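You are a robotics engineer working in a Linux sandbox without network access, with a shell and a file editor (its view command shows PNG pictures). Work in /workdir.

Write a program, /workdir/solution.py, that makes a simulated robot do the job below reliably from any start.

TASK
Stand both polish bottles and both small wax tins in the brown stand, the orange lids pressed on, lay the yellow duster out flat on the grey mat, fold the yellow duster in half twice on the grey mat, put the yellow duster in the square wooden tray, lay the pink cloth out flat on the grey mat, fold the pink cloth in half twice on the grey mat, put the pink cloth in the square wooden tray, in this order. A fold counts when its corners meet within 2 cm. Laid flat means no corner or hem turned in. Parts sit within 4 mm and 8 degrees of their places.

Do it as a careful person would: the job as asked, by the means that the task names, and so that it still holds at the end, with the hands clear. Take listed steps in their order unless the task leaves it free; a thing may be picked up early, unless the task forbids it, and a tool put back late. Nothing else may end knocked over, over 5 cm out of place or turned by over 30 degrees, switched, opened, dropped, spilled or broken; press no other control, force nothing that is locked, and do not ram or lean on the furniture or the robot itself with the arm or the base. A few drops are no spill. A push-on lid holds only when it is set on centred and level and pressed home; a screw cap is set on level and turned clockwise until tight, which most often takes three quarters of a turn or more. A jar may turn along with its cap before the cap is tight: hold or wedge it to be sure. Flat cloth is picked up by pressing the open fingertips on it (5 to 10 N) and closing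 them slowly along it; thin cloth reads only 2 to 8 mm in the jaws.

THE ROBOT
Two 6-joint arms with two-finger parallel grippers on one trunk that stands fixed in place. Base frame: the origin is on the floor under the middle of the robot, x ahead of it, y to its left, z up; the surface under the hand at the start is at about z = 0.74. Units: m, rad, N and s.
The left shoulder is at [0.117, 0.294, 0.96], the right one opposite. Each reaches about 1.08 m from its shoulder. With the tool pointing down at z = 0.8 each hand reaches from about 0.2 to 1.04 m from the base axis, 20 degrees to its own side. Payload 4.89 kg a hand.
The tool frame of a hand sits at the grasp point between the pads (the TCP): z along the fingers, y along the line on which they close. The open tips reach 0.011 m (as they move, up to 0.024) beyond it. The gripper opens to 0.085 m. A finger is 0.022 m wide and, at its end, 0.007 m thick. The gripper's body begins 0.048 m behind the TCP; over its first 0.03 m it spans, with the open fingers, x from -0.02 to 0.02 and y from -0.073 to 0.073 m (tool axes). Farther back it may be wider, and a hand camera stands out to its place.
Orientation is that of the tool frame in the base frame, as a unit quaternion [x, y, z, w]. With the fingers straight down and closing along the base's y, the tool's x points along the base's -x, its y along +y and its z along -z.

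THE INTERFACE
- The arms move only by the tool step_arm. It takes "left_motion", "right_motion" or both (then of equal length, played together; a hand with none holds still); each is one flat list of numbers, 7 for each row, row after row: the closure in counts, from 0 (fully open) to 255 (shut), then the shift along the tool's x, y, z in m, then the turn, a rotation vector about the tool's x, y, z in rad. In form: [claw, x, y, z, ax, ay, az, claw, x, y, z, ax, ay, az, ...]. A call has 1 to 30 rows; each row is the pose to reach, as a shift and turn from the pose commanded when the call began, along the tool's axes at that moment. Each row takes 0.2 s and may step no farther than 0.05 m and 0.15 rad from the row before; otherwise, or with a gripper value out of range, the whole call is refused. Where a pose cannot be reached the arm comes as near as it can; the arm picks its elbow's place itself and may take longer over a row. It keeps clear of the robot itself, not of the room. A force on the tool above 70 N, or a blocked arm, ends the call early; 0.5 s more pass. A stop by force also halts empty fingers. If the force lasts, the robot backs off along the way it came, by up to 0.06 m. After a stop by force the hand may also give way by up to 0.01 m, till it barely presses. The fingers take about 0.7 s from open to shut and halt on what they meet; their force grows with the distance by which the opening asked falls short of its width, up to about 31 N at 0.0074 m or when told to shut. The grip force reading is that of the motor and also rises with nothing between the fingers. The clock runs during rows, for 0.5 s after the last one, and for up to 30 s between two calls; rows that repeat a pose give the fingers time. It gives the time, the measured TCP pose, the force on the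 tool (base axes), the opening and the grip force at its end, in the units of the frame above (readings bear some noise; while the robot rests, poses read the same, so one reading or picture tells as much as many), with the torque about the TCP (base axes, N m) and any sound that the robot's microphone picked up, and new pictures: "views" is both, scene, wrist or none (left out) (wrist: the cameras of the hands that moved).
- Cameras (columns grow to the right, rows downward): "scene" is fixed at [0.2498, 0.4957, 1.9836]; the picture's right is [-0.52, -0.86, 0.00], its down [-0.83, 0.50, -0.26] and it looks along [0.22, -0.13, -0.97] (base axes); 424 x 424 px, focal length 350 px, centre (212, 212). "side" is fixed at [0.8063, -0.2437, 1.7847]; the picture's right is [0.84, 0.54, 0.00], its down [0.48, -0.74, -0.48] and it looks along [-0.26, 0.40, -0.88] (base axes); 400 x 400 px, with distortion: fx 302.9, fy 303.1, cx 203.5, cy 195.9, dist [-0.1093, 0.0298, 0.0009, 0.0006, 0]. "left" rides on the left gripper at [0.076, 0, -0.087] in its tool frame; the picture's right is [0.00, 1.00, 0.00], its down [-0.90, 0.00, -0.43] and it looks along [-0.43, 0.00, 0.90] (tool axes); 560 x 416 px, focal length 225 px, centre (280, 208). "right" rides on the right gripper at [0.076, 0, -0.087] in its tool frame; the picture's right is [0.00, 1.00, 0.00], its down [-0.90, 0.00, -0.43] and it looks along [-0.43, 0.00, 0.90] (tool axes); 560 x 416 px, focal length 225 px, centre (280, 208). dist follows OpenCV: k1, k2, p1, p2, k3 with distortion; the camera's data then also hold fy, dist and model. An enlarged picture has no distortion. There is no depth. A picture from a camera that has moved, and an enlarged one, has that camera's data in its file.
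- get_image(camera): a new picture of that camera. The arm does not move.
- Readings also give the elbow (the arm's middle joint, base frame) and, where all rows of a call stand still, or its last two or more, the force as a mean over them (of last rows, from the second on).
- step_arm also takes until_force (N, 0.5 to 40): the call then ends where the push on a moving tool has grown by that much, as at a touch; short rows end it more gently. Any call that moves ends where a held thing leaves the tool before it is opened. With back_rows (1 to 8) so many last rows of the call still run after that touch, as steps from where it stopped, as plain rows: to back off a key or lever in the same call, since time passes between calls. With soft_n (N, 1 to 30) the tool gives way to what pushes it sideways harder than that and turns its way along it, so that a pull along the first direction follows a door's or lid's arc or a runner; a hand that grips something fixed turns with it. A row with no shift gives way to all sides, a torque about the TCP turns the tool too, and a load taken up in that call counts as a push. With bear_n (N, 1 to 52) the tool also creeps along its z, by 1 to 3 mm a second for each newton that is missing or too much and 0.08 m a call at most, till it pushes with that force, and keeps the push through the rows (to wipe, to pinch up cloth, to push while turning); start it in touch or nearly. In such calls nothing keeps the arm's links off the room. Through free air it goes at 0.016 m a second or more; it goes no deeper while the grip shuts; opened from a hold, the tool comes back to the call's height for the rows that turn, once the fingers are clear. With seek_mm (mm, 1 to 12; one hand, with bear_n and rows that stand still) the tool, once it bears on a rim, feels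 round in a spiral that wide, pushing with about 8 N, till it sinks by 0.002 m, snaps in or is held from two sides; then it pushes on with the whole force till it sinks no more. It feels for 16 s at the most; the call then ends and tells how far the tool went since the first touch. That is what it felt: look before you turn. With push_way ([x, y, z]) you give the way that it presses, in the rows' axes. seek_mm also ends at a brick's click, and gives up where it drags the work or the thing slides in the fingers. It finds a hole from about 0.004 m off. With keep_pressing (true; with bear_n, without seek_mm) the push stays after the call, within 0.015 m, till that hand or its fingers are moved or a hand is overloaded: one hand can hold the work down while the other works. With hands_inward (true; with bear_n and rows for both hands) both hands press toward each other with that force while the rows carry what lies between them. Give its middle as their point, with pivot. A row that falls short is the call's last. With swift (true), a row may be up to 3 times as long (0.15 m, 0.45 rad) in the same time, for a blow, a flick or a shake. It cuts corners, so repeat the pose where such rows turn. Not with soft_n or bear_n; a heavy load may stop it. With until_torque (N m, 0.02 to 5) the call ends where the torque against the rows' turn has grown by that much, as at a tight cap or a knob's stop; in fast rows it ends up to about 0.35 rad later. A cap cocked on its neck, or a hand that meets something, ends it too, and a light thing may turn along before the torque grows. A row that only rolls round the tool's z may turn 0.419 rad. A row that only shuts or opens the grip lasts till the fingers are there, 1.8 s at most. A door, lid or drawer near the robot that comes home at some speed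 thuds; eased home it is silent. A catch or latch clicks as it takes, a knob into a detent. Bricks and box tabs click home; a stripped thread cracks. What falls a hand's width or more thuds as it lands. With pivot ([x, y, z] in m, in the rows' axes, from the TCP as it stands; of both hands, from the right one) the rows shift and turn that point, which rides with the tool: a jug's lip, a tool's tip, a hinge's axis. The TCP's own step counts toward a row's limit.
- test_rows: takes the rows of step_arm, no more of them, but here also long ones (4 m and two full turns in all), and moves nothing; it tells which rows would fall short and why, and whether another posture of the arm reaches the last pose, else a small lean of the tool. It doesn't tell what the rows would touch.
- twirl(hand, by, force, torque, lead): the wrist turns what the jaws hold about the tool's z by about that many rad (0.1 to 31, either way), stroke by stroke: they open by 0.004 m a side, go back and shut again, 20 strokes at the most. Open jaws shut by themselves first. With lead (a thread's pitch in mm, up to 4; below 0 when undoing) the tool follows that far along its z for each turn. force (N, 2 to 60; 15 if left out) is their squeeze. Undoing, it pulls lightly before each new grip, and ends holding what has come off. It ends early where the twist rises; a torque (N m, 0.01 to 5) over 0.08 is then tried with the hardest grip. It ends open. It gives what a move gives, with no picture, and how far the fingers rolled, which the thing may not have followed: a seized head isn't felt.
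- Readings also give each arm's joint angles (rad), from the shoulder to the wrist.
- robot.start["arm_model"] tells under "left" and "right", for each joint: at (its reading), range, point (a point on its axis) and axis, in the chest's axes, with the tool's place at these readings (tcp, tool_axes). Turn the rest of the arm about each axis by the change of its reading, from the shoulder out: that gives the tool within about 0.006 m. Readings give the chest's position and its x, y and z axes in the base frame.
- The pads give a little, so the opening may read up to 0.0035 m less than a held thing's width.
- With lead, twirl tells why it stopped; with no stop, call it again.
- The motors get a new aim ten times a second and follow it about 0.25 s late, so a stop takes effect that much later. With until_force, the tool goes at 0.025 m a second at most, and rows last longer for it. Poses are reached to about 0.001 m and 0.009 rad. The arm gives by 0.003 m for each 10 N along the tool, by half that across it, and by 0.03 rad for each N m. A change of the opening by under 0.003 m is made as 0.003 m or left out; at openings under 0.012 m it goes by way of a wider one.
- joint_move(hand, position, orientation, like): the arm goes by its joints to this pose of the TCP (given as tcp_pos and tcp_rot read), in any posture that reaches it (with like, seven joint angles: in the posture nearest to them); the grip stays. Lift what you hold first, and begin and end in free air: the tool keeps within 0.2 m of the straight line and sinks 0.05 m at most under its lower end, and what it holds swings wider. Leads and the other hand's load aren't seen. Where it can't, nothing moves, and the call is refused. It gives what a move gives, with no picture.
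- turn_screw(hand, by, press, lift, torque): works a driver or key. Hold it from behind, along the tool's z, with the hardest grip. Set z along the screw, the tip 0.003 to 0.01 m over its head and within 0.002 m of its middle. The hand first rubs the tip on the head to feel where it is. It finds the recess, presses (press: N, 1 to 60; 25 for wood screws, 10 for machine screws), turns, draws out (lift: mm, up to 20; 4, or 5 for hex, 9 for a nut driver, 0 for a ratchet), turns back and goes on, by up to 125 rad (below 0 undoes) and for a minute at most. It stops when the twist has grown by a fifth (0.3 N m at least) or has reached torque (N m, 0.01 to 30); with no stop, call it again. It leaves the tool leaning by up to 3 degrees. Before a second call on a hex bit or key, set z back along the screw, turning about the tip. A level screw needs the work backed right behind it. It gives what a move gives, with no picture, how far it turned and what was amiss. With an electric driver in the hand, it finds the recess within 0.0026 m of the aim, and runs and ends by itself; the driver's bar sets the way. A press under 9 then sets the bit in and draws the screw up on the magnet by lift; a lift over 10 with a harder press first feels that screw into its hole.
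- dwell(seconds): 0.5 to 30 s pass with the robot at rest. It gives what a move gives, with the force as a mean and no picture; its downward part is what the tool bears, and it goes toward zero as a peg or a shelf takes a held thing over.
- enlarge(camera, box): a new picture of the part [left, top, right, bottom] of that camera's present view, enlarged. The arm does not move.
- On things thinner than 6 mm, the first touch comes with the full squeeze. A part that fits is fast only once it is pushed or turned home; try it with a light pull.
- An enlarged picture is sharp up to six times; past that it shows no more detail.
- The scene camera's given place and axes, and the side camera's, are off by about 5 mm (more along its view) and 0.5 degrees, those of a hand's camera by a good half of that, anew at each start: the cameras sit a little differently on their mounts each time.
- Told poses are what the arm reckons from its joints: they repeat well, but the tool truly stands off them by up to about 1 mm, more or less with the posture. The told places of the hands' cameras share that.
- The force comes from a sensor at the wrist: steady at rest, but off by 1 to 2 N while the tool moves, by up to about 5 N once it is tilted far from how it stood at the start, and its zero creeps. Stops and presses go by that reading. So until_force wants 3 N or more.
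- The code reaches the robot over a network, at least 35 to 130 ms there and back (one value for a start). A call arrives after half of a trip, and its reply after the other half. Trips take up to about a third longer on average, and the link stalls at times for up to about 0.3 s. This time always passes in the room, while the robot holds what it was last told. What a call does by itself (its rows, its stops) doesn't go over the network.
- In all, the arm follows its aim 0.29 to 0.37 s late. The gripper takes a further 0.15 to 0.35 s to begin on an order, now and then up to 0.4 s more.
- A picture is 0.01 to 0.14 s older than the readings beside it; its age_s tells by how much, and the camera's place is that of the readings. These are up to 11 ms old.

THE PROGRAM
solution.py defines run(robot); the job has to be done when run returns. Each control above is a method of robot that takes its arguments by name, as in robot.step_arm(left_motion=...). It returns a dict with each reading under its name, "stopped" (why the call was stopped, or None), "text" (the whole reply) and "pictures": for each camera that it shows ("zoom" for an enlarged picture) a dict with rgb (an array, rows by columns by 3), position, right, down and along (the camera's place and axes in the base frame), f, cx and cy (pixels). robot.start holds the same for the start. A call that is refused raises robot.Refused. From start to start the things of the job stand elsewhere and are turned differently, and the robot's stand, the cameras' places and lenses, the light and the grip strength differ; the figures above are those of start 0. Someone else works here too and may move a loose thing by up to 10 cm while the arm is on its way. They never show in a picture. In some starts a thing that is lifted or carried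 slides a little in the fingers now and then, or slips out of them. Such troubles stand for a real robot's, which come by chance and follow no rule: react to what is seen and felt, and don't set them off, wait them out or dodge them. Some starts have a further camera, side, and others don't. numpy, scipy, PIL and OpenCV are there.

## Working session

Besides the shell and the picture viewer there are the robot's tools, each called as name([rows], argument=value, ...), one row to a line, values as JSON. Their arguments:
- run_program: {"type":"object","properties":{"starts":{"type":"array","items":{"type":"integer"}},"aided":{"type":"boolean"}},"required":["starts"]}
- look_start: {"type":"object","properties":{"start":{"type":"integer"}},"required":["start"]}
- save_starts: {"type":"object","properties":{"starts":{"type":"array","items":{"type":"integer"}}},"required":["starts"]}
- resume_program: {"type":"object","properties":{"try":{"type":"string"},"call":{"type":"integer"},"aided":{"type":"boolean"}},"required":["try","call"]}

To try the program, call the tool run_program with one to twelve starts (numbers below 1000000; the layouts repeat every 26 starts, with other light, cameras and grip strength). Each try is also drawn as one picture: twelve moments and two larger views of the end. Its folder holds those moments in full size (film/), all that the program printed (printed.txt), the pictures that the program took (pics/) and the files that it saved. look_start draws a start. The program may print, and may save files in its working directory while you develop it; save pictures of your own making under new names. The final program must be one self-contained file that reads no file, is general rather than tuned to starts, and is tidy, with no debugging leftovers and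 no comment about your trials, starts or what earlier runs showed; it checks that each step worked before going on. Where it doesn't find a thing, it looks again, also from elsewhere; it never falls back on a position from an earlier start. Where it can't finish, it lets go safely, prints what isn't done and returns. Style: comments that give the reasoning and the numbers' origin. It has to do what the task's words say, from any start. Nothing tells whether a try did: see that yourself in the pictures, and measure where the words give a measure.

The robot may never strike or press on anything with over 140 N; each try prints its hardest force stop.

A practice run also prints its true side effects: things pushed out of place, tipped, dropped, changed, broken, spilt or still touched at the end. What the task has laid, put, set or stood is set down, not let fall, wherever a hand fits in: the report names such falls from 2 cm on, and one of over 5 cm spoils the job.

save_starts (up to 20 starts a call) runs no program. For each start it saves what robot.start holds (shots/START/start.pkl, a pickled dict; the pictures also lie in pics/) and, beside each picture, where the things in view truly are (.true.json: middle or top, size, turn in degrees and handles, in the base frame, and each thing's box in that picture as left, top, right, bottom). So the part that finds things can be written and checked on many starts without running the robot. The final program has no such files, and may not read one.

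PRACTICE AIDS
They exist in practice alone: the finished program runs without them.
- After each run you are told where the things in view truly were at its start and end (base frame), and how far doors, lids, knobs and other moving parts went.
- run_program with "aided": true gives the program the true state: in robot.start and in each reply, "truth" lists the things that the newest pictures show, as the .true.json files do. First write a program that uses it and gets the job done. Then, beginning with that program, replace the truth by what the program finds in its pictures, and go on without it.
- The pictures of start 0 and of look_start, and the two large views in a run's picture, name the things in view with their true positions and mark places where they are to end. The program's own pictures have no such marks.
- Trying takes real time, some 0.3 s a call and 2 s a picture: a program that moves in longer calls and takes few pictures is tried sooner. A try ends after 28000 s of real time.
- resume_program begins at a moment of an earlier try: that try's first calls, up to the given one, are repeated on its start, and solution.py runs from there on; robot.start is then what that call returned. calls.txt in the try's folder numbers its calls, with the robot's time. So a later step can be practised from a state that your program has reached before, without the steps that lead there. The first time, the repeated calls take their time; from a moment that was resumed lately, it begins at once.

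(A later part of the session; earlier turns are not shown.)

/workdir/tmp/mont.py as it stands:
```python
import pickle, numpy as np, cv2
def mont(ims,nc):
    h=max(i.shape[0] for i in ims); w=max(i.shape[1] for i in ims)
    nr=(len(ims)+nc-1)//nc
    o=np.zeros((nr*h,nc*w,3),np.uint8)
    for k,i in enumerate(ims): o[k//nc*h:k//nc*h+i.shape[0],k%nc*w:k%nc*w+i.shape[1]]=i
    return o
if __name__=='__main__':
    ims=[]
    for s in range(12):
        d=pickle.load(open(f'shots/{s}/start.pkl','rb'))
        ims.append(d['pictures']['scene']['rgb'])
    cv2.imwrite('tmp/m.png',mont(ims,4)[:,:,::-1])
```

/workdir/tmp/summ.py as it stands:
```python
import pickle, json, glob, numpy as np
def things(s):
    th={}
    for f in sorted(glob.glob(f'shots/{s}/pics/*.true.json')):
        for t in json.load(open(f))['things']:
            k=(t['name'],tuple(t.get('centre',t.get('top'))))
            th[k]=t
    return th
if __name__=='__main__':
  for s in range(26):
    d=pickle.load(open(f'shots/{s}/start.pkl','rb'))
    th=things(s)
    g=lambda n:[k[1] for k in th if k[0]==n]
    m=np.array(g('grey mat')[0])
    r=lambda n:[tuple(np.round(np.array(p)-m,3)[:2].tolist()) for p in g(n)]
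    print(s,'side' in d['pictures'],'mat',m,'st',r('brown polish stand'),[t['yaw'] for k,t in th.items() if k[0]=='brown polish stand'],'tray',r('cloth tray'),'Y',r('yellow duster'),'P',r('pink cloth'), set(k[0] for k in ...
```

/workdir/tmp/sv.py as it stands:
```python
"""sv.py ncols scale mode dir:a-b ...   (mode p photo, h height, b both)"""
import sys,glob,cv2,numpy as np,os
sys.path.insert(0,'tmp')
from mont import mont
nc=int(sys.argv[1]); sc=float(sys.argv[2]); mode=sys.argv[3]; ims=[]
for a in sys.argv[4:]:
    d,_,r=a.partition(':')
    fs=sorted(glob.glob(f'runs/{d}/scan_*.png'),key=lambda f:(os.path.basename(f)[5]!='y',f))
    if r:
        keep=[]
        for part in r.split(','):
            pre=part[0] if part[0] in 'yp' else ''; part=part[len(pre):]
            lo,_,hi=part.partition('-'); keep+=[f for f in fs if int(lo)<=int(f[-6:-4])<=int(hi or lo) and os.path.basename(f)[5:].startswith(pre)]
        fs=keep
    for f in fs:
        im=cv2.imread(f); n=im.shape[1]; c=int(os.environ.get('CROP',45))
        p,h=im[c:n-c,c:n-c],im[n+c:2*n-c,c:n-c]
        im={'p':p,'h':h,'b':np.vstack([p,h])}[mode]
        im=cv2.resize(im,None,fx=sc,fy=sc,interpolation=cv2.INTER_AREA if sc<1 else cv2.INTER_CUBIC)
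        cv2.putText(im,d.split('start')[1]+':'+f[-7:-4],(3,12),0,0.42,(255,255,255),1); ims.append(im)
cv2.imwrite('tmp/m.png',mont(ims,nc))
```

run_program(starts=[0,1,2,3,4,5,7,9,10,18,19,23], aided=true)

```text
start 0: the program ran to its end; ended at 849 s after 482 calls; force stops 0; side effects: none; picture: runs/017_start0/film.png
truly, at the start (base frame, m): small wax tin middle [0.389, 0.098, 0.758], turned -119.0 degrees; polish bottle middle [0.403, 0.02, 0.783], turned -70.0 degrees; small wax tin middle [0.46, -0.109, 0.758], turned 14.0 degrees; polish bottle middle [0.405, -0.044, 0.783], turned 100.0 degrees; orange tin lid middle [0.504, -0.019, 0.747], turned 24.0 degrees; orange tin lid middle [0.488, 0.121, 0.747], turned 47.0 degrees; yellow duster middle [0.484, 0.774, 0.757], its own corners [[0.518, 0.657, 0.745], [0.52, 0.746, 0.741], [0.417, 0.857, 0.769], [0.557, 0.741, 0.741]], 23% lying open; grey mat top [0.605, 0.405, 0.742], turned -90.0 degrees; cloth tray top [0.791, -0.004, 0.747], turned -91.0 degrees; pink cloth middle [0.738, 0.828, 0.761], its own corners [[0.747, 0.925, 0.741], [0.729, 0.854, 0.741], [0.682, 0.793, 0.783], [0.725, 0.887, 0.741]], 23% lying open; brown polish stand middle [0.59, -0.006, 0.755], turned -90.0 degrees; square wooden tray middle [0.791, -0.004, 0.757], turned -91.0 degrees
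truly, at the end (base frame, m): small wax tin middle [0.607, 0.085, 0.772], turned -112.0 degrees; polish bottle middle [0.624, -0.046, 0.797], turned -57.0 degrees; small wax tin middle [0.617, 0.016, 0.772], turned 19.0 degrees; polish bottle middle [0.633, -0.105, 0.797], turned 112.0 degrees; orange tin lid middle [0.607, 0.085, 0.786], turned 39.0 degrees; orange tin lid middle [0.617, 0.016, 0.787], turned 53.0 degrees; yellow duster middle [0.829, -0.002, 0.758], its own corners [[0.912, 0.101, 0.755], [0.792, 0.064, 0.755], [0.782, 0.063, 0.748], [0.761, 0.053, 0.748]], 20% lying open; grey mat top [0.605, 0.405, 0.742], turned -90.0 degrees; cloth tray top [0.8, -0.002, 0.747], turned -89.0 degrees; pink cloth middle [0.779, -0.003, 0.774], its own corners [[0.861, 0.059, 0.776], [0.863, 0.052, 0.777], [0.872, 0.065, 0.759], [0.73, 0.044, 0.763]], 23% lying open; square wooden tray middle [0.8, -0.002, 0.757], turned -89.0 degrees; brown polish stand middle [0.618, -0.005, 0.755], turned -82.0 degrees

start 1: the program ran to its end; ended at 1083 s after 581 calls; force stops 0; side effects: none; picture: runs/017_start1/film.png
truly, at the start (base frame, m): small wax tin middle [0.49, -0.154, 0.758], turned -113.0 degrees; polish bottle middle [0.591, -0.221, 0.783], turned 154.0 degrees; small wax tin middle [0.478, -0.073, 0.758], turned -165.0 degrees; polish bottle middle [0.575, -0.33, 0.783], turned -5.0 degrees; orange tin lid middle [0.567, -0.112, 0.747], turned -169.0 degrees; orange tin lid middle [0.643, -0.133, 0.747], turned -80.0 degrees; yellow duster middle [0.531, 0.687, 0.758], its own corners [[0.51, 0.57, 0.741], [0.57, 0.651, 0.741], [0.497, 0.799, 0.749], [0.545, 0.599, 0.75]], 20% lying open; grey mat top [0.755, 0.205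, 0.742], turned -90.0 degrees; cloth tray top [0.936, -0.217, 0.747], turned -91.0 degrees; pink cloth middle [0.806, 0.578, 0.761], its own corners [[0.834, 0.679, 0.741], [0.806, 0.602, 0.741], [0.798, 0.528, 0.781], [0.788, 0.659, 0.742]], 24% lying open; brown polish stand middle [0.74, -0.206, 0.755], turned -90.0 degrees
truly, at the end (base frame, m): small wax tin middle [0.741, -0.184, 0.772], turned -114.0 degrees; polish bottle middle [0.74, -0.247, 0.797], turned 156.0 degrees; small wax tin middle [0.741, -0.115, 0.772], turned -164.0 degrees; polish bottle middle [0.74, -0.306, 0.797], turned -8.0 degrees; orange tin lid middle [0.741, -0.115, 0.786], turned -171.0 degrees; orange tin lid middle [0.741, -0.183, 0.787], turned -16.0 degrees; yellow duster middle [0.915, -0.165, 0.757], its own corners [[0.955, -0.027, 0.743], [1.001, -0.277, 0.753], [1.006, -0.284, 0.759], [0.867, -0.085, 0.774]], 41% lying open; grey mat top [0.755, 0.205, 0.742], turned -90.0 degrees; cloth tray top [0.936, -0.217, 0.747], turned -91.0 degrees; pink cloth middle [0.899, -0.166, 0.769], its own corners [[1.01, -0.257, 0.767], [0.906, -0.065, 0.796], [0.846, -0.077, 0.781], [0.957, -0.238, 0.768]], 30% lying open; brown polish stand middle [0.74, -0.206, 0.755], turned -90.0 degrees; square wooden tray middle [0.936, -0.217, 0.757], turned -91.0 degrees

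start 2: the program ran to its end; ended at 1166 s after 667 calls; force stops 1, the hardest at 70 N; side effects: none; picture: runs/017_start2/film.png
truly, at the start (base frame, m): small wax tin middle [0.302, -0.018, 0.758], turned -65.0 degrees; polish bottle middle [0.431, 0.201, 0.783], turned 89.0 degrees; small wax tin middle [0.421, -0.043, 0.758], turned 47.0 degrees; polish bottle middle [0.447, 0.033, 0.783], turned 118.0 degrees; orange tin lid middle [0.355, 0.215, 0.747], turned -59.0 degrees; orange tin lid middle [0.371, 0.124, 0.747], turned 146.0 degrees; yellow duster middle [0.408, 0.911, 0.761], its own corners [[0.447, 0.8, 0.747], [0.44, 0.892, 0.741], [0.396, 1.058, 0.753], [0.431, 0.835, 0.768]], 24% lying open; grey mat top [0.555, 0.505, 0.742], turned -90.0 degrees; cloth tray top [0.736, 0.096, 0.747], turned -96.0 degrees; pink cloth middle [0.63, 0.925, 0.757], its own corners [[0.614, 1.04, 0.741], [0.61, 0.925, 0.741], [0.638, 0.772, 0.741], [0.559, 0.98, 0.746]], 32% lying open; brown polish stand middle [0.54, 0.094, 0.755], turned -90.0 degrees
truly, at the end (base frame, m): small wax tin middle [0.302, -0.018, 0.758], turned -65.0 degrees; polish bottle middle [0.54, 0.052, 0.797], turned 90.0 degrees; small wax tin middle [0.421, -0.043, 0.758], turned 47.0 degrees; polish bottle middle [0.54, -0.006, 0.797], turned 121.0 degrees; orange tin lid middle [0.355, 0.215, 0.747], turned -59.0 degrees; orange tin lid middle [0.371, 0.124, 0.747], turned 146.0 degrees; yellow duster middle [0.717, 0.099, 0.758], its own corners [[0.802, 0.176, 0.756], [0.801, 0.17, 0.76], [0.801, 0.153, 0.773], [0.591, 0.145, 0.755]], 34% lying open; grey mat top [0.555, 0.505, 0.742], turned -90.0 degrees; cloth tray top [0.736, 0.096, 0.747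], turned -96.0 degrees; pink cloth middle [0.519, 0.443, 0.751], its own corners [[0.583, 0.483, 0.759], [0.56, 0.462, 0.756], [0.602, 0.52, 0.746], [0.59, 0.504, 0.755]], 25% lying open; square wooden tray middle [0.736, 0.096, 0.757], turned -96.0 degrees; brown polish stand middle [0.54, 0.094, 0.755], turned -90.0 degrees

start 3: the program ran to its end; ended at 986 s after 574 calls; force stops 0; side effects: none; picture: runs/017_start3/film.png
truly, at the start (base frame, m): small wax tin middle [0.399, -0.076, 0.758], turned 14.0 degrees; polish bottle middle [0.44, -0.148, 0.783], turned -51.0 degrees; small wax tin middle [0.496, -0.044, 0.758], turned -74.0 degrees; polish bottle middle [0.378, 0.015, 0.783], turned -159.0 degrees; orange tin lid middle [0.344, -0.177, 0.747], turned -64.0 degrees; orange tin lid middle [0.494, 0.054, 0.747], turned -16.0 degrees; yellow duster middle [0.465, 0.808, 0.759], its own corners [[0.449, 0.692, 0.742], [0.496, 0.772, 0.741], [0.451, 0.917, 0.759], [0.423, 0.727, 0.76]], 19% lying open; grey mat top [0.605, 0.355, 0.742], turned -90.0 degrees; cloth tray top [0.776, -0.075, 0.747], turned -86.0 degrees; pink cloth middle [0.734, 0.73, 0.763], its own corners [[0.707, 0.823, 0.741], [0.712, 0.777, 0.741], [0.723, 0.674, 0.783], [0.68, 0.757, 0.741]], 24% lying open; brown polish stand middle [0.59, -0.056, 0.755], turned -90.0 degrees; square wooden tray middle [0.776, -0.075, 0.757], turned -86.0 degrees
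truly, at the end (base frame, m): small wax tin middle [0.59, 0.035, 0.772], turned 11.0 degrees; polish bottle middle [0.59, -0.156, 0.797], turned -49.0 degrees; small wax tin middle [0.59, -0.034, 0.772], turned -29.0 degrees; polish bottle middle [0.59, -0.098, 0.797], turned -160.0 degrees; orange tin lid middle [0.59, 0.035, 0.786], turned -61.0 degrees; orange tin lid middle [0.59, -0.034, 0.786], turned -47.0 degrees; yellow duster middle [0.773, -0.064, 0.752], its own corners [[0.851, -0.012, 0.761], [0.855, -0.013, 0.752], [0.851, 0.002, 0.756], [0.845, -0.006, 0.752]], 27% lying open; grey mat top [0.605, 0.355, 0.742], turned -90.0 degrees; cloth tray top [0.777, -0.075, 0.747], turned -86.0 degrees; pink cloth middle [0.758, -0.083, 0.766], its own corners [[0.829, 0.001, 0.77], [0.835, 0.0, 0.772], [0.849, -0.001, 0.762], [0.638, -0.088, 0.794]], 30% lying open; square wooden tray middle [0.777, -0.075, 0.757], turned -86.0 degrees

start 4: the program ran to its end; ended at 1291 s after 701 calls; force stops 0; side effects: none; picture: runs/017_start4/film.png
truly, at the start (base frame, m): small wax tin middle [0.603, -0.519, 0.758], turned -146.0 degrees; polish bottle middle [0.615, -0.437, 0.783], turned -141.0 degrees; small wax tin middle [0.684, -0.509, 0.758], turned 162.0 degrees; polish bottle middle [0.767, -0.455, 0.783], turned 123.0 degrees; orange tin lid middle [0.61, -0.313, 0.747], turned 65.0 degrees; orange tin lid middle [0.751, -0.331, 0.747], turned 87.0 degrees; yellow duster middle [0.75, 0.447, 0.761], its own corners [[0.77, 0.332, 0.741], [0.776, 0.414, 0.741], [0.716, 0.541, 0.757], [0.744, 0.373, 0.752]], 19% lying open; grey mat top [0.855, 0.005, 0.742], turned -90.0 degrees; cloth tray top [1.027, -0.394, 0.747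], turned -89.0 degrees; pink cloth middle [0.995, 0.378, 0.759], its own corners [[1.006, 0.479, 0.741], [0.982, 0.394, 0.741], [0.96, 0.345, 0.783], [0.971, 0.466, 0.741]], 26% lying open; brown polish stand middle [0.84, -0.406, 0.755], turned -90.0 degrees
truly, at the end (base frame, m): small wax tin middle [0.841, -0.314, 0.772], turned -134.0 degrees; polish bottle middle [0.841, -0.448, 0.797], turned -140.0 degrees; small wax tin middle [0.842, -0.384, 0.772], turned -173.0 degrees; polish bottle middle [0.84, -0.506, 0.797], turned 123.0 degrees; orange tin lid middle [0.842, -0.314, 0.787], turned 67.0 degrees; orange tin lid middle [0.842, -0.384, 0.786], turned 147.0 degrees; yellow duster middle [1.027, -0.417, 0.753], its own corners [[1.085, -0.336, 0.762], [1.078, -0.372, 0.753], [0.926, -0.325, 0.748], [1.09, -0.312, 0.748]], 35% lying open; grey mat top [0.855, 0.005, 0.742], turned -90.0 degrees; cloth tray top [1.027, -0.394, 0.747], turned -89.0 degrees; pink cloth middle [1.023, -0.402, 0.763], its own corners [[1.11, -0.429, 0.794], [1.012, -0.279, 0.759], [1.099, -0.426, 0.764], [1.104, -0.426, 0.78]], 24% lying open; brown polish stand middle [0.84, -0.406, 0.755], turned -90.0 degrees

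start 5: the program ran to its end; ended at 858 s after 476 calls; force stops 0; side effects: none; picture: runs/017_start5/film.png
truly, at the start (base frame, m): small wax tin middle [0.473, -0.028, 0.758], turned -100.0 degrees; polish bottle middle [0.4, -0.1, 0.783], turned 48.0 degrees; small wax tin middle [0.545, -0.06, 0.758], turned 179.0 degrees; polish bottle middle [0.56, 0.097, 0.783], turned -22.0 degrees; orange tin lid middle [0.454, 0.053, 0.747], turned 118.0 degrees; orange tin lid middle [0.41, 0.143, 0.748], turned 135.0 degrees; yellow duster middle [0.46, 0.831, 0.759], its own corners [[0.511, 0.729, 0.741], [0.498, 0.805, 0.741], [0.404, 0.932, 0.741], [0.489, 0.766, 0.761]], 21% lying open; grey mat top [0.655, 0.405, 0.742], turned -90.0 degrees; cloth tray top [0.85, -0.008, 0.747], turned -93.0 degrees; pink cloth middle [0.705, 0.827, 0.764], its own corners [[0.726, 0.934, 0.741], [0.7, 0.858, 0.741], [0.686, 0.785, 0.778], [0.681, 0.873, 0.741]], 23% lying open; brown polish stand middle [0.64, -0.006, 0.755], turned -90.0 degrees; square wooden tray middle [0.85, -0.008, 0.757], turned -93.0 degrees
truly, at the end (base frame, m): small wax tin middle [0.64, 0.086, 0.772], turned -97.0 degrees; polish bottle middle [0.64, -0.048, 0.797], turned 48.0 degrees; small wax tin middle [0.64, 0.017, 0.772], turned -121.0 degrees; polish bottle middle [0.64, -0.105, 0.797], turned -25.0 degrees; orange tin lid middle [0.641, 0.017, 0.787], turned 121.0 degrees; orange tin lid middle [0.64, 0.086, 0.786], turned 132.0 degrees; yellow duster middle [0.724, 0.334, 0.75], its own corners [[0.814, 0.474, 0.763], [0.651, 0.423, 0.743], [0.581, 0.215, 0.743], [0.827, 0.172, 0.758]], 67% lying open; grey mat top [0.655, 0.405, 0.742], turned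 -90.0 degrees; cloth tray top [0.85, -0.008, 0.747], turned -93.0 degrees; pink cloth middle [0.705, 0.827, 0.764], its own corners [[0.726, 0.934, 0.741], [0.7, 0.858, 0.741], [0.686, 0.785, 0.778], [0.681, 0.873, 0.741]], 23% lying open; brown polish stand middle [0.64, -0.006, 0.755], turned -90.0 degrees; square wooden tray middle [0.85, -0.008, 0.757], turned -93.0 degrees; orange t-shirt middle [0.605, -0.344, 0.752], its own corners (two of the hem, then the upper outer ends) [[0.411, -0.341, 0.745], [0.407, -0.354, 0.765], [0.559, -0.426, 0.759], [0.554, -0.264, 0.759]], the middle of its top edge [0.715, -0.358, 0.759], 37% lying open

start 7: the program ran to its end; ended at 961 s after 551 calls; force stops 0; side effects: none; picture: runs/017_start7/film.png
truly, at the start (base frame, m): small wax tin middle [0.45, -0.382, 0.758], turned -83.0 degrees; polish bottle middle [0.452, -0.454, 0.783], turned -134.0 degrees; small wax tin middle [0.537, -0.423, 0.758], turned -38.0 degrees; polish bottle middle [0.537, -0.301, 0.783], turned 8.0 degrees; orange tin lid middle [0.409, -0.283, 0.747], turned 174.0 degrees; orange tin lid middle [0.506, -0.524, 0.747], turned -77.0 degrees; yellow duster middle [0.509, 0.414, 0.761], its own corners [[0.48, 0.311, 0.741], [0.542, 0.38, 0.741], [0.491, 0.513, 0.774], [0.463, 0.331, 0.741]], 18% lying open; grey mat top [0.655, 0.005, 0.742], turned -90.0 degrees; cloth tray top [0.836, -0.401, 0.747], turned -89.0 degrees; pink cloth middle [0.767, 0.444, 0.759], its own corners [[0.737, 0.523, 0.741], [0.754, 0.45, 0.741], [0.733, 0.389, 0.78], [0.72, 0.513, 0.741]], 24% lying open; brown polish stand middle [0.64, -0.406, 0.755], turned -90.0 degrees; square wooden tray middle [0.836, -0.401, 0.757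], turned -89.0 degrees
truly, at the end (base frame, m): small wax tin middle [0.641, -0.316, 0.772], turned -81.0 degrees; polish bottle middle [0.64, -0.506, 0.797], turned -123.0 degrees; small wax tin middle [0.641, -0.384, 0.772], turned -11.0 degrees; polish bottle middle [0.639, -0.448, 0.797], turned 8.0 degrees; orange tin lid middle [0.642, -0.316, 0.787], turned 171.0 degrees; orange tin lid middle [0.641, -0.384, 0.787], turned -59.0 degrees; yellow duster middle [0.833, -0.315, 0.755], its own corners [[0.79, -0.446, 0.752], [0.82, -0.441, 0.751], [0.719, -0.258, 0.744], [0.779, -0.183, 0.746]], 40% lying open; grey mat top [0.655, 0.005, 0.742], turned -90.0 degrees; cloth tray top [0.836, -0.401, 0.747], turned -89.0 degrees; pink cloth middle [0.781, -0.412, 0.769], its own corners [[0.908, -0.334, 0.767], [0.899, -0.342, 0.761], [0.635, -0.416, 0.797], [0.681, -0.489, 0.79]], 34% lying open; square wooden tray middle [0.836, -0.401, 0.757], turned -89.0 degrees

start 9: the program ran to its end; ended at 1313 s after 704 calls; force stops 1, the hardest at 70 N; side effects: none; picture: runs/017_start9/film.png
truly, at the start (base frame, m): small wax tin middle [0.36, 0.072, 0.758], turned 33.0 degrees; polish bottle middle [0.481, 0.022, 0.783], turned -169.0 degrees; small wax tin middle [0.563, 0.095, 0.758], turned -160.0 degrees; polish bottle middle [0.541, -0.034, 0.783], turned -99.0 degrees; orange tin lid middle [0.469, 0.096, 0.747], turned 127.0 degrees; orange tin lid middle [0.432, -0.102, 0.747], turned 65.0 degrees; yellow duster middle [0.475, 0.861, 0.761], its own corners [[0.472, 0.739, 0.743], [0.523, 0.826, 0.741], [0.427, 0.95, 0.755], [0.488, 0.778, 0.763]], 19% lying open; grey mat top [0.655, 0.405, 0.742], turned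 -90.0 degrees; cloth tray top [0.831, -0.023, 0.747], turned -90.0 degrees; pink cloth middle [0.726, 0.82, 0.763], its own corners [[0.723, 0.935, 0.751], [0.726, 0.842, 0.741], [0.691, 0.797, 0.767], [0.702, 0.894, 0.742]], 24% lying open; brown polish stand middle [0.64, -0.006, 0.755], turned -90.0 degrees; square wooden tray middle [0.831, -0.023, 0.757], turned -90.0 degrees
truly, at the end (base frame, m): small wax tin middle [0.64, 0.086, 0.772], turned 33.0 degrees; polish bottle middle [0.64, -0.047, 0.797], turned -170.0 degrees; small wax tin middle [0.641, 0.017, 0.772], turned -82.0 degrees; polish bottle middle [0.64, -0.105, 0.797], turned -99.0 degrees; orange tin lid middle [0.641, 0.017, 0.786], turned 125.0 degrees; orange tin lid middle [0.64, 0.086, 0.786], turned 67.0 degrees; yellow duster middle [0.777, 0.085, 0.764], its own corners [[0.668, 0.081, 0.791], [0.689, 0.167, 0.748], [0.815, 0.151, 0.742], [0.91, -0.026, 0.76]], 32% lying open; grey mat top [0.655, 0.405, 0.742], turned -90.0 degrees; cloth tray top [0.831, -0.023, 0.747], turned -90.0 degrees; pink cloth middle [0.844, -0.024, 0.764], its own corners [[0.74, 0.031, 0.756], [0.859, 0.06, 0.76], [0.884, 0.059, 0.748], [0.882, 0.036, 0.755]], 21% lying open; square wooden tray middle [0.831, -0.023, 0.757], turned -90.0 degrees

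start 10: the program ran to its end; ended at 1379 s after 718 calls; force stops 0; side effects: none; picture: runs/017_start10/film.png
truly, at the start (base frame, m): small wax tin middle [0.327, -0.027, 0.758], turned 28.0 degrees; polish bottle middle [0.327, -0.102, 0.783], turned 19.0 degrees; small wax tin middle [0.307, 0.07, 0.758], turned -7.0 degrees; polish bottle middle [0.457, 0.028, 0.783], turned 117.0 degrees; orange tin lid middle [0.314, 0.144, 0.747], turned -77.0 degrees; orange tin lid middle [0.413, 0.136, 0.747], turned -131.0 degrees; yellow duster middle [0.39, 0.907, 0.761], its own corners [[0.413, 0.797, 0.741], [0.419, 0.872, 0.741], [0.351, 1.004, 0.753], [0.366, 0.818, 0.745]], 18% lying open; grey mat top [0.555, 0.455, 0.742], turned -90.0 degrees; cloth tray top [0.74, 0.05, 0.747], turned -86.0 degrees; pink cloth middle [0.625, 0.862, 0.761], its own corners [[0.582, 0.951, 0.741], [0.597, 0.879, 0.741], [0.578, 0.796, 0.78], [0.56, 0.903, 0.743]], 26% lying open; brown polish stand middle [0.54, 0.044, 0.755], turned -90.0 degrees; square wooden tray middle [0.74, 0.05, 0.757], turned -86.0 degrees; orange t-shirt middle [0.505, -0.294, 0.752], its own corners (two of the hem, then the upper outer ends) [[0.311, -0.291, 0.745], [0.307, -0.304, 0.765], [0.459, -0.376, 0.759], [0.454, -0.214, 0.759]], the middle of its top edge [0.615, -0.308, 0.759], 37% lying open
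truly, at the end (base frame, m): small wax tin middle [0.541, 0.067, 0.772], turned 32.0 degrees; polish bottle middle [0.541, 0.001, 0.797], turned 19.0 degrees; small wax tin middle [0.307, 0.07, 0.758], turned -7.0 degrees; polish bottle middle [0.54, -0.056, 0.797], turned 120.0 degrees; orange tin lid middle [0.314, 0.144, 0.747], turned -77.0 degrees; orange tin lid middle [0.413, 0.136, 0.747], turned -131.0 degrees; yellow duster middle [0.725, 0.066, 0.755], its own corners [[0.82, 0.018, 0.748], [0.774, 0.006, 0.749], [0.769, 0.197, 0.772], [0.823, 0.03, 0.762]], 32% lying open; grey mat top [0.555, 0.455, 0.742], turned -90.0 degrees; cloth tray top [0.74, 0.049, 0.747], turned -86.0 degrees; pink cloth middle [0.686, 0.061, 0.77], its own corners [[0.796, 0.111, 0.76], [0.779, 0.093, 0.751], [0.577, 0.118, 0.791], [0.543, 0.106, 0.787]], 35% lying open; square wooden tray middle [0.74, 0.049, 0.757], turned -86.0 degrees

start 18: the program ran to its end; ended at 910 s after 499 calls; force stops 0; side effects: none; picture: runs/017_start18/film.png
truly, at the start (base frame, m): small wax tin middle [0.496, -0.166, 0.758], turned 7.0 degrees; polish bottle middle [0.589, -0.111, 0.783], turned -119.0 degrees; small wax tin middle [0.612, 0.012, 0.758], turned -80.0 degrees; polish bottle middle [0.545, 0.015, 0.783], turned 46.0 degrees; orange tin lid middle [0.591, 0.088, 0.748], turned 171.0 degrees; orange tin lid middle [0.466, -0.049, 0.747], turned 78.0 degrees; yellow duster middle [0.565, 0.773, 0.762], its own corners [[0.572, 0.663, 0.749], [0.6, 0.751, 0.741], [0.549, 0.862, 0.777], [0.548, 0.691, 0.759]], 18% lying open; grey mat top [0.705, 0.355, 0.742], turned -90.0 degrees; cloth tray top [0.886, -0.06, 0.747], turned -95.0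 degrees; pink cloth middle [0.769, 0.784, 0.757], its own corners [[0.785, 0.863, 0.741], [0.773, 0.782, 0.741], [0.705, 0.761, 0.777], [0.73, 0.875, 0.744]], 28% lying open; brown polish stand middle [0.69, -0.056, 0.755], turned -90.0 degrees; square wooden tray middle [0.886, -0.06, 0.757], turned -95.0 degrees
truly, at the end (base frame, m): small wax tin middle [0.691, 0.036, 0.772], turned 8.0 degrees; polish bottle middle [0.69, -0.156, 0.797], turned -121.0 degrees; small wax tin middle [0.691, -0.033, 0.772], turned -6.0 degrees; polish bottle middle [0.691, -0.098, 0.797], turned 100.0 degrees; orange tin lid middle [0.692, -0.033, 0.787], turned 170.0 degrees; orange tin lid middle [0.691, 0.036, 0.786], turned 77.0 degrees; yellow duster middle [0.885, -0.066, 0.754], its own corners [[0.958, -0.089, 0.748], [0.95, -0.023, 0.758], [0.971, -0.008, 0.757], [0.915, -0.03, 0.748]], 25% lying open; grey mat top [0.705, 0.355, 0.742], turned -90.0 degrees; cloth tray top [0.886, -0.06, 0.747], turned -95.0 degrees; pink cloth middle [0.888, -0.067, 0.769], its own corners [[0.937, 0.0, 0.775], [0.952, -0.007, 0.774], [0.951, 0.016, 0.749], [0.933, -0.02, 0.754]], 25% lying open; square wooden tray middle [0.886, -0.06, 0.757], turned -95.0 degrees; brown polish stand middle [0.69, -0.056, 0.755], turned -90.0 degrees

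start 19: the program ran to its end; ended at 1252 s after 696 calls; force stops 0; side effects: none; picture: runs/017_start19/film.png
truly, at the start (base frame, m): small wax tin middle [0.307, -0.107, 0.758], turned 38.0 degrees; polish bottle middle [0.353, -0.181, 0.783], turned 8.0 degrees; small wax tin middle [0.303, -0.025, 0.758], turned -10.0 degrees; polish bottle middle [0.387, -0.011, 0.783], turned -155.0 degrees; orange tin lid middle [0.255, 0.054, 0.747], turned -82.0 degrees; orange tin lid middle [0.355, 0.065, 0.747], turned -6.0 degrees; yellow duster middle [0.377, 0.779, 0.766], its own corners [[0.436, 0.68, 0.741], [0.425, 0.749, 0.741], [0.299, 0.865, 0.741], [0.407, 0.735, 0.772]], 17% lying open; grey mat top [0.505, 0.355, 0.742], turned -90.0 degrees; cloth tray top [0.687, -0.065, 0.747], turned -93.0 degrees; pink cloth middle [0.626, 0.805, 0.758], its own corners [[0.598, 0.891, 0.741], [0.598, 0.831, 0.741], [0.648, 0.649, 0.763], [0.551, 0.865, 0.742]], 30% lying open; brown polish stand middle [0.49, -0.056, 0.755], turned -90.0 degrees; square wooden tray middle [0.687, -0.065, 0.757], turned -93.0 degrees
truly, at the end (base frame, m): small wax tin middle [0.491, 0.036, 0.772], turned 39.0 degrees; polish bottle middle [0.491, -0.156, 0.797], turned 11.0 degrees; small wax tin middle [0.491, -0.034, 0.772], turned -7.0 degrees; polish bottle middle [0.49, -0.098, 0.797], turned -154.0 degrees; orange tin lid middle [0.491, 0.036, 0.786], turned -83.0 degrees; orange tin lid middle [0.491, -0.034, 0.786], turned -9.0 degrees; yellow duster middle [0.695, -0.067, 0.752], its own corners [[0.765, 0.011, 0.757], [0.73, -0.033, 0.761], [0.773, -0.006, 0.749], [0.733, -0.071, 0.75]], 26% lying open; grey mat top [0.505, 0.355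, 0.742], turned -90.0 degrees; cloth tray top [0.687, -0.069, 0.747], turned -93.0 degrees; pink cloth middle [0.709, -0.076, 0.764], its own corners [[0.632, -0.148, 0.789], [0.661, 0.043, 0.748], [0.65, -0.153, 0.765], [0.627, -0.151, 0.769]], 32% lying open; square wooden tray middle [0.687, -0.069, 0.757], turned -93.0 degrees

start 23: the program ran to its end; ended at 912 s after 476 calls; force stops 0; side effects: none; picture: runs/017_start23/film.png
truly, at the start (base frame, m): small wax tin middle [0.543, -0.519, 0.758], turned -15.0 degrees; polish bottle middle [0.432, -0.474, 0.783], turned -84.0 degrees; small wax tin middle [0.519, -0.347, 0.758], turned 102.0 degrees; polish bottle middle [0.611, -0.454, 0.783], turned 12.0 degrees; orange tin lid middle [0.436, -0.389, 0.747], turned -170.0 degrees; orange tin lid middle [0.481, -0.258, 0.747], turned -164.0 degrees; yellow duster middle [0.558, 0.522, 0.758], its own corners [[0.612, 0.409, 0.748], [0.603, 0.505, 0.741], [0.487, 0.594, 0.763], [0.57, 0.444, 0.753]], 18% lying open; grey mat top [0.705, 0.055, 0.742], turned -90.0 degrees; cloth tray top [0.9, -0.344, 0.747], turned -91.0 degrees; pink cloth middle [0.799, 0.434, 0.761], its own corners [[0.854, 0.52, 0.741], [0.811, 0.45, 0.741], [0.776, 0.403, 0.782], [0.764, 0.533, 0.742]], 28% lying open; brown polish stand middle [0.69, -0.356, 0.755], turned -90.0 degrees
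truly, at the end (base frame, m): small wax tin middle [0.692, -0.265, 0.772], turned -1.0 degrees; polish bottle middle [0.69, -0.397, 0.797], turned -68.0 degrees; small wax tin middle [0.691, -0.334, 0.772], turned 102.0 degrees; polish bottle middle [0.69, -0.456, 0.797], turned 17.0 degrees; orange tin lid middle [0.692, -0.265, 0.786], turned -167.0 degrees; orange tin lid middle [0.691, -0.334, 0.786], turned -169.0 degrees; yellow duster middle [0.753, 0.01, 0.745], its own corners [[0.893, -0.139, 0.758], [0.614, -0.146, 0.751], [0.609, 0.124, 0.743], [0.874, 0.147, 0.754]], 92% lying open; grey mat top [0.705, 0.055, 0.742], turned -90.0 degrees; cloth tray top [0.9, -0.344, 0.747], turned -91.0 degrees; pink cloth middle [0.799, 0.434, 0.761], its own corners [[0.854, 0.52, 0.741], [0.811, 0.45, 0.741], [0.776, 0.403, 0.782], [0.764, 0.533, 0.742]], 28% lying open; brown polish stand middle [0.69, -0.356, 0.755], turned -90.0 degrees; square wooden tray middle [0.9, -0.344, 0.757], turned -91.0 degrees; orange t-shirt middle [0.655, -0.694, 0.752], its own corners (two of the hem, then the upper outer ends) [[0.461, -0.691, 0.745], [0.457, -0.704, 0.765], [0.609, -0.776, 0.759], [0.604, -0.614, 0.759]], the middle of its top edge [0.765, -0.708, 0.759], 37% lying open
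```

```bash
cd /workdir; python3 tmp/ls.py 017
```

```text
017_start0 !the_lid_is_not_where_it_was PARTSFAILED parts 292/421 
   yellow F0.04AdkF 1:.23 O 2:.35 PW 3:1.00 FLAT FOLD1A 4:E1=12/322 FOLD2d 5:E2=27 STOWk 6:E2=39 STOWm 7:E1=131/162 
   pink F0.04AdkF 1:.23 O 2:.33 O 3:.41 P 4:.73 PWf 5:.95 FLAT FOLD1A 6:E1=26/302 FOLD2d 7:E2=33 STOWk 8:E1=132/144 end 849/2004
017_start1 parts 256/349 
   yellow T0.04AdmF 1:.20 O 2:.45 PW 3:.99 FLAT FOLD1A 4:E1=16/304 FOLD2d 5:E2=26 STOWm 6:E1=104/127 STOWk 7:E1=110/267 
   pink F0.04BcmF 1:.24 O 2:.35 Pf !miss 3:.37 O 4:.33 P 5:.54 PW !miss 6:.54 Pf 7:.89 SMOOTH 8:.90 P 9:.95 DRAG 10:.98 FOLD1B 11:E1=13/312 FOLD2c 12:E2=12 STOWm 13:E1=180/206 STOWk 14:E1=63/244 end 1082/2422
017_start2 !the_tin_is_not_where_it_was !the_tin_is_not_where_it_was !the_tin_is_not_where_it_was !the_tin_is_not_where_it_was !the_tin_is_not_where_it_was !the_tin_is_not_where_it_was !the_tin_is_not_where_it_was !the_tin_is_not_where_it_was PARTSFAILED parts 192/247 
   yellow T0.04AdkF 1:.24 O !row_2_(left_hand):_the_force_ 2:.24 O 3:.31 O 4:.40 P 5:.67 Pf 6:.70 P 7:.90 Pf 8:.96 SMOOTH SMOOTH 9:.99 FLAT FOLD1A 10:E1=36/294 FOLD2d 11:E1=81/104 STOWk 12:E1=211/213 
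   pink F0.04AdkF 1:.32 O 2:.43 Pf 3:.83 Pf 4:.96 DRAG 5:.98 SMOOTH SMOOTH 6:.98 FLAT FOLD1A 7:E1=27/318 FOLD2d 8:E2=28 STOWk 9:E2=72 !the_way_to_the_tray_is_out_of_reach 10:.25 !the_way_to_the_tray_is_out_of_reach 11:.25 !the_way_to_the_tray_is_out_of_reach 12:.25 !the_way_to_the_tray_is_out_of_reach 13:.25 !the_way_to_the_tray_is_out_of_reach 14:.25 !the_way_to_the_tray_is_out_of_reach 15:.25 !the_way_to_the_tray_is_out_of_reach 16:.25 !the_way_to_the_tray_is_out_of_reach 17:.25 !the_way_to_the_tray_is_out_of_reach 18:.25 !the_way_to_the_tray_is_out_of_reach 19:.25 !the_way_to_the_tray_is_out_of_reach 20:.25 !the_way_to_the_tray_is_out_of_reach end 1166/2438
017_start3 parts 240/333 
   yellow T0.04BdkF 1:.19 O !miss 2:.19 O 3:.36 P 4:.58 Pf 5:.57 Pf 6:.60 PWf 7:.97 SMOOTH 8:.97 FLAT FOLD1B 9:E1=25/305 FOLD2d 10:E2=17 STOWk 11:E2=19 STOWm 12:E2=30 
   pink T0.031BdkF 1:.24 O 2:.27 P 3:.35 Pf 4:.55 P 5:.97 FLAT FOLD1B 6:E1=20/310 FOLD2d 7:E1=182/186 STOWk 8:E1=212/230 end 986/2303
017_start4 parts 257/345 
   yellow T0.031BdkF 1:.19 O !miss 2:.18 O !miss 3:.18 O 4:.38 P 5:.67 PWf 6:1.00 DRAG 7:.99 SMOOTH SMOOTH 8:1.00 PWf 9:.98 DRAG 10:.99 FOLD1B 11:E1=26/308 FOLD2d 12:E1=140/145 STOWk 13:E1=158/164 
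   pink T0.04BdmF 1:.26 O 2:.38 Pf 3:.66 O 4:.50 P 5:.51 Pf 6:.54 O 7:.33 P 8:.73 Pf 9:.85 Pf 10:.98 FOLD1B 11:E1=18/293 FOLD2d !row_11_(left_hand):_the_arm_w 12:.26 FOLD2d 13:E2=31 STOWm 14:E1=171/183 end 1291/2822
017_start5 parts 250/348 
   yellow T0.031BckF 1:.21 O !miss 2:.23 O 3:.41 PW 4:.34 O 5:.30 P 6:.37 O 7:.37 P 8:.45 O 9:.35 O 10:.41 P 11:.56 Pf 12:.86 Pf 13:.81 Pf 14:.67 end 858/1989
017_start7 parts 257/355 
   yellow T0.04AcmF 1:.18 O 2:.29 Pf 3:.48 Pf 4:.87 P 5:.98 FLAT FOLD1A 6:E1=9/319 FOLD2c 7:E2=23 STOWm 8:E1=151/194 STOWk 9:E1=95/278 
   pink T0.031BdkF 1:.24 O 2:.32 Pf 3:.63 PWf 4:.86 Pf 5:.98 SMOOTH 6:1.00 FLAT FOLD1B 7:E1=23/294 FOLD2d 8:E2=87 STOWk 9:E1=87/287 end 961/2197
017_start9 parts 258/342 
   yellow T0.031AdmF 1:.19 O 2:.33 O 3:.53 PWf 4:.38 O !row_10_(left_hand):_the_force 5:.37 O 6:.43 P 7:.98 SMOOTH SMOOTH 8:1.00 FLAT FOLD1A 9:E1=12/313 FOLD2d 10:E2=18 STOWm 11:E1=186/225 STOWk 12:E1=212/305 
   pink F0.04BckF 1:.24 O 2:.38 O 3:.42 Pf 4:.84 O 5:.45 P 6:.66 P 7:.95 DRAG 8:.97 SMOOTH SMOOTH 9:.97 PWf 10:.99 FLAT FOLD1B 11:E1=28/315 FOLD2c !row_10_(right_hand):_the_arm_ 12:.26 FOLD2c !there_is_no_clear_way_for_the_hands 13:.26 FOLD2d 14:E2=67 STOWk 15:E1=123/147 end 1313/3023
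017_start10 !the_tin_is_not_where_it_was !row_10_(right_hand):_the_held !the_tin_is_not_where_it_was !the_tin_is_not_where_it_was !the_tin_is_not_where_it_was !the_tin_is_not_where_it_was !the_tin_is_not_where_it_was PARTSFAILED parts 222/292 
   yellow T0.04BckF 1:.18 O 2:.51 P 3:.79 Pf 4:.88 PWf 5:.95 DRAG 6:.97 SMOOTH SMOOTH 7:.96 P 8:.97 DRAG 9:.99 SMOOTH 10:.99 FOLD1B 11:E1=38/296 FOLD2d 12:E2=41 STOWk 13:E1=182/192 
   pink F0.031BckF 1:.26 O 2:.48 O 3:.31 P 4:.62 Pf 5:.71 P 6:.72 Pf 7:.70 Pf 8:.66 O 9:.53 Pf 10:.81 P 11:.78 P 12:.95 FOLD1B 13:E1=58/311 FOLD2d 14:E1=66/90 STOWk 15:E1=36/254 end 1378/3211
017_start18 parts 253/356 
   yellow F0.04AdkF 1:.18 O 2:.40 P 3:.79 PW 4:.96 FLAT FOLD1A 5:E1=13/297 FOLD2d 6:E2=27 STOWk 7:E2=55 STOWm 8:E2=79 
   pink T0.04AdkF 1:.28 O 2:.41 PW 3:.37 Pf 4:.98 SMOOTH 5:.99 FLAT FOLD1A 6:E1=20/317 FOLD2d 7:E2=27 STOWk 8:E2=31 STOWm 9:E2=41 end 910/2089
017_start19 parts 239/336 
   yellow F0.031BdkF 1:.17 O !miss 2:.18 O 3:.49 P 4:.56 PWf 5:.90 PWf 6:.91 DRAG 7:.93 SMOOTH 8:.93 P 9:.94 DRAG 10:.94 FOLD1B 11:E1=28/286 FOLD2d 12:E2=78 STOWk 13:E2=84 
   pink F0.04AdmF 1:.30 O 2:.43 Pf 3:.36 PWf 4:.71 Pf 5:.71 Pf 6:.86 P 7:.93 DRAG 8:.93 Pf 9:.87 Pf 10:.91 DRAG 11:.92 FOLD1A 12:E1=21/304 FOLD2d 13:E1=190/204 STOWm 14:E1=197/198 end 1252/2958
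017_start23 parts 260/357 
   yellow F0.04AdkF 1:.18 O 2:.33 O 3:.30 P 4:.47 Pf 5:.80 PWf 6:.86 P 7:.89 P 8:.85 Pf 9:.87 Pf 10:.87 Pf 11:.68 O 12:.52 P 13:.73 Pf 14:.92 end 912/2111
```

```bash
cd /workdir
python3 tmp/sv.py 6 0.62 b 017_start3:y8-12 017_start18:y4
```

```text
(no output)
```

View /workdir/tmp/m.png

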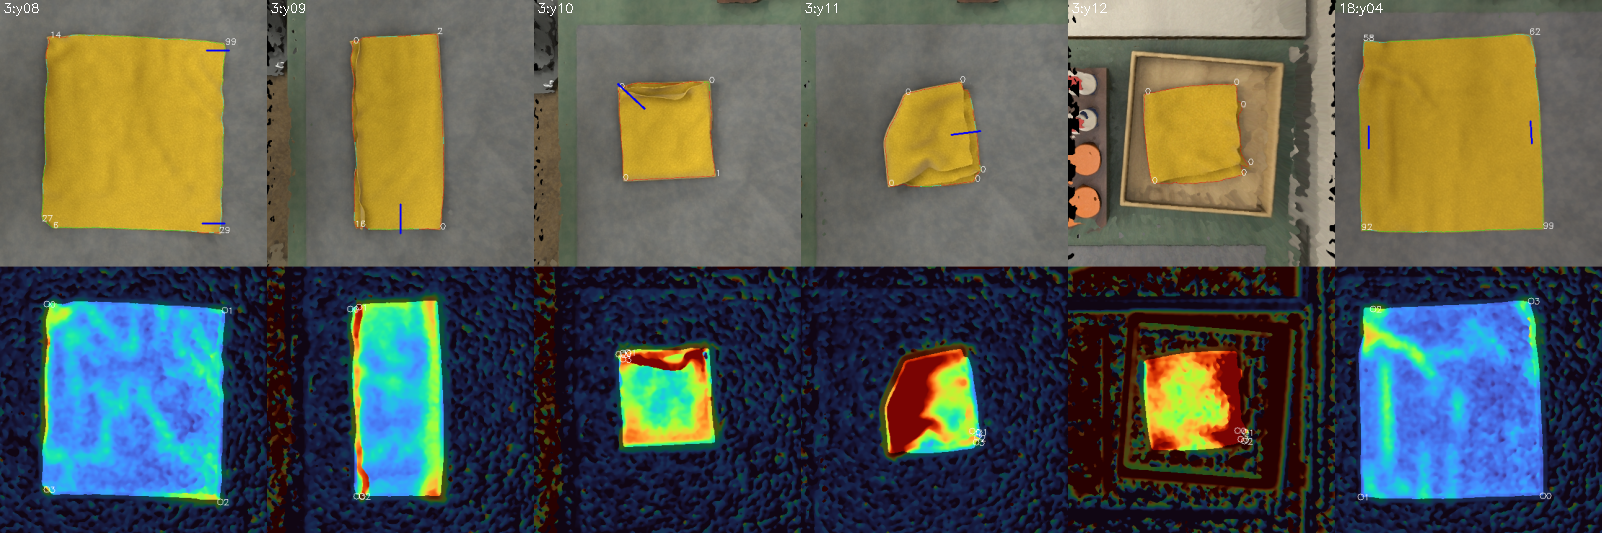

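```bash
cd /workdir; CROP=90 python3 tmp/sv.py 8 0.58 b 017_start0:y4-7,p6-8 017_start1:y4-6,p11-13 017_start18:y5-8,p6-9 017_start9:y9-11
```

```text
(no output)
```

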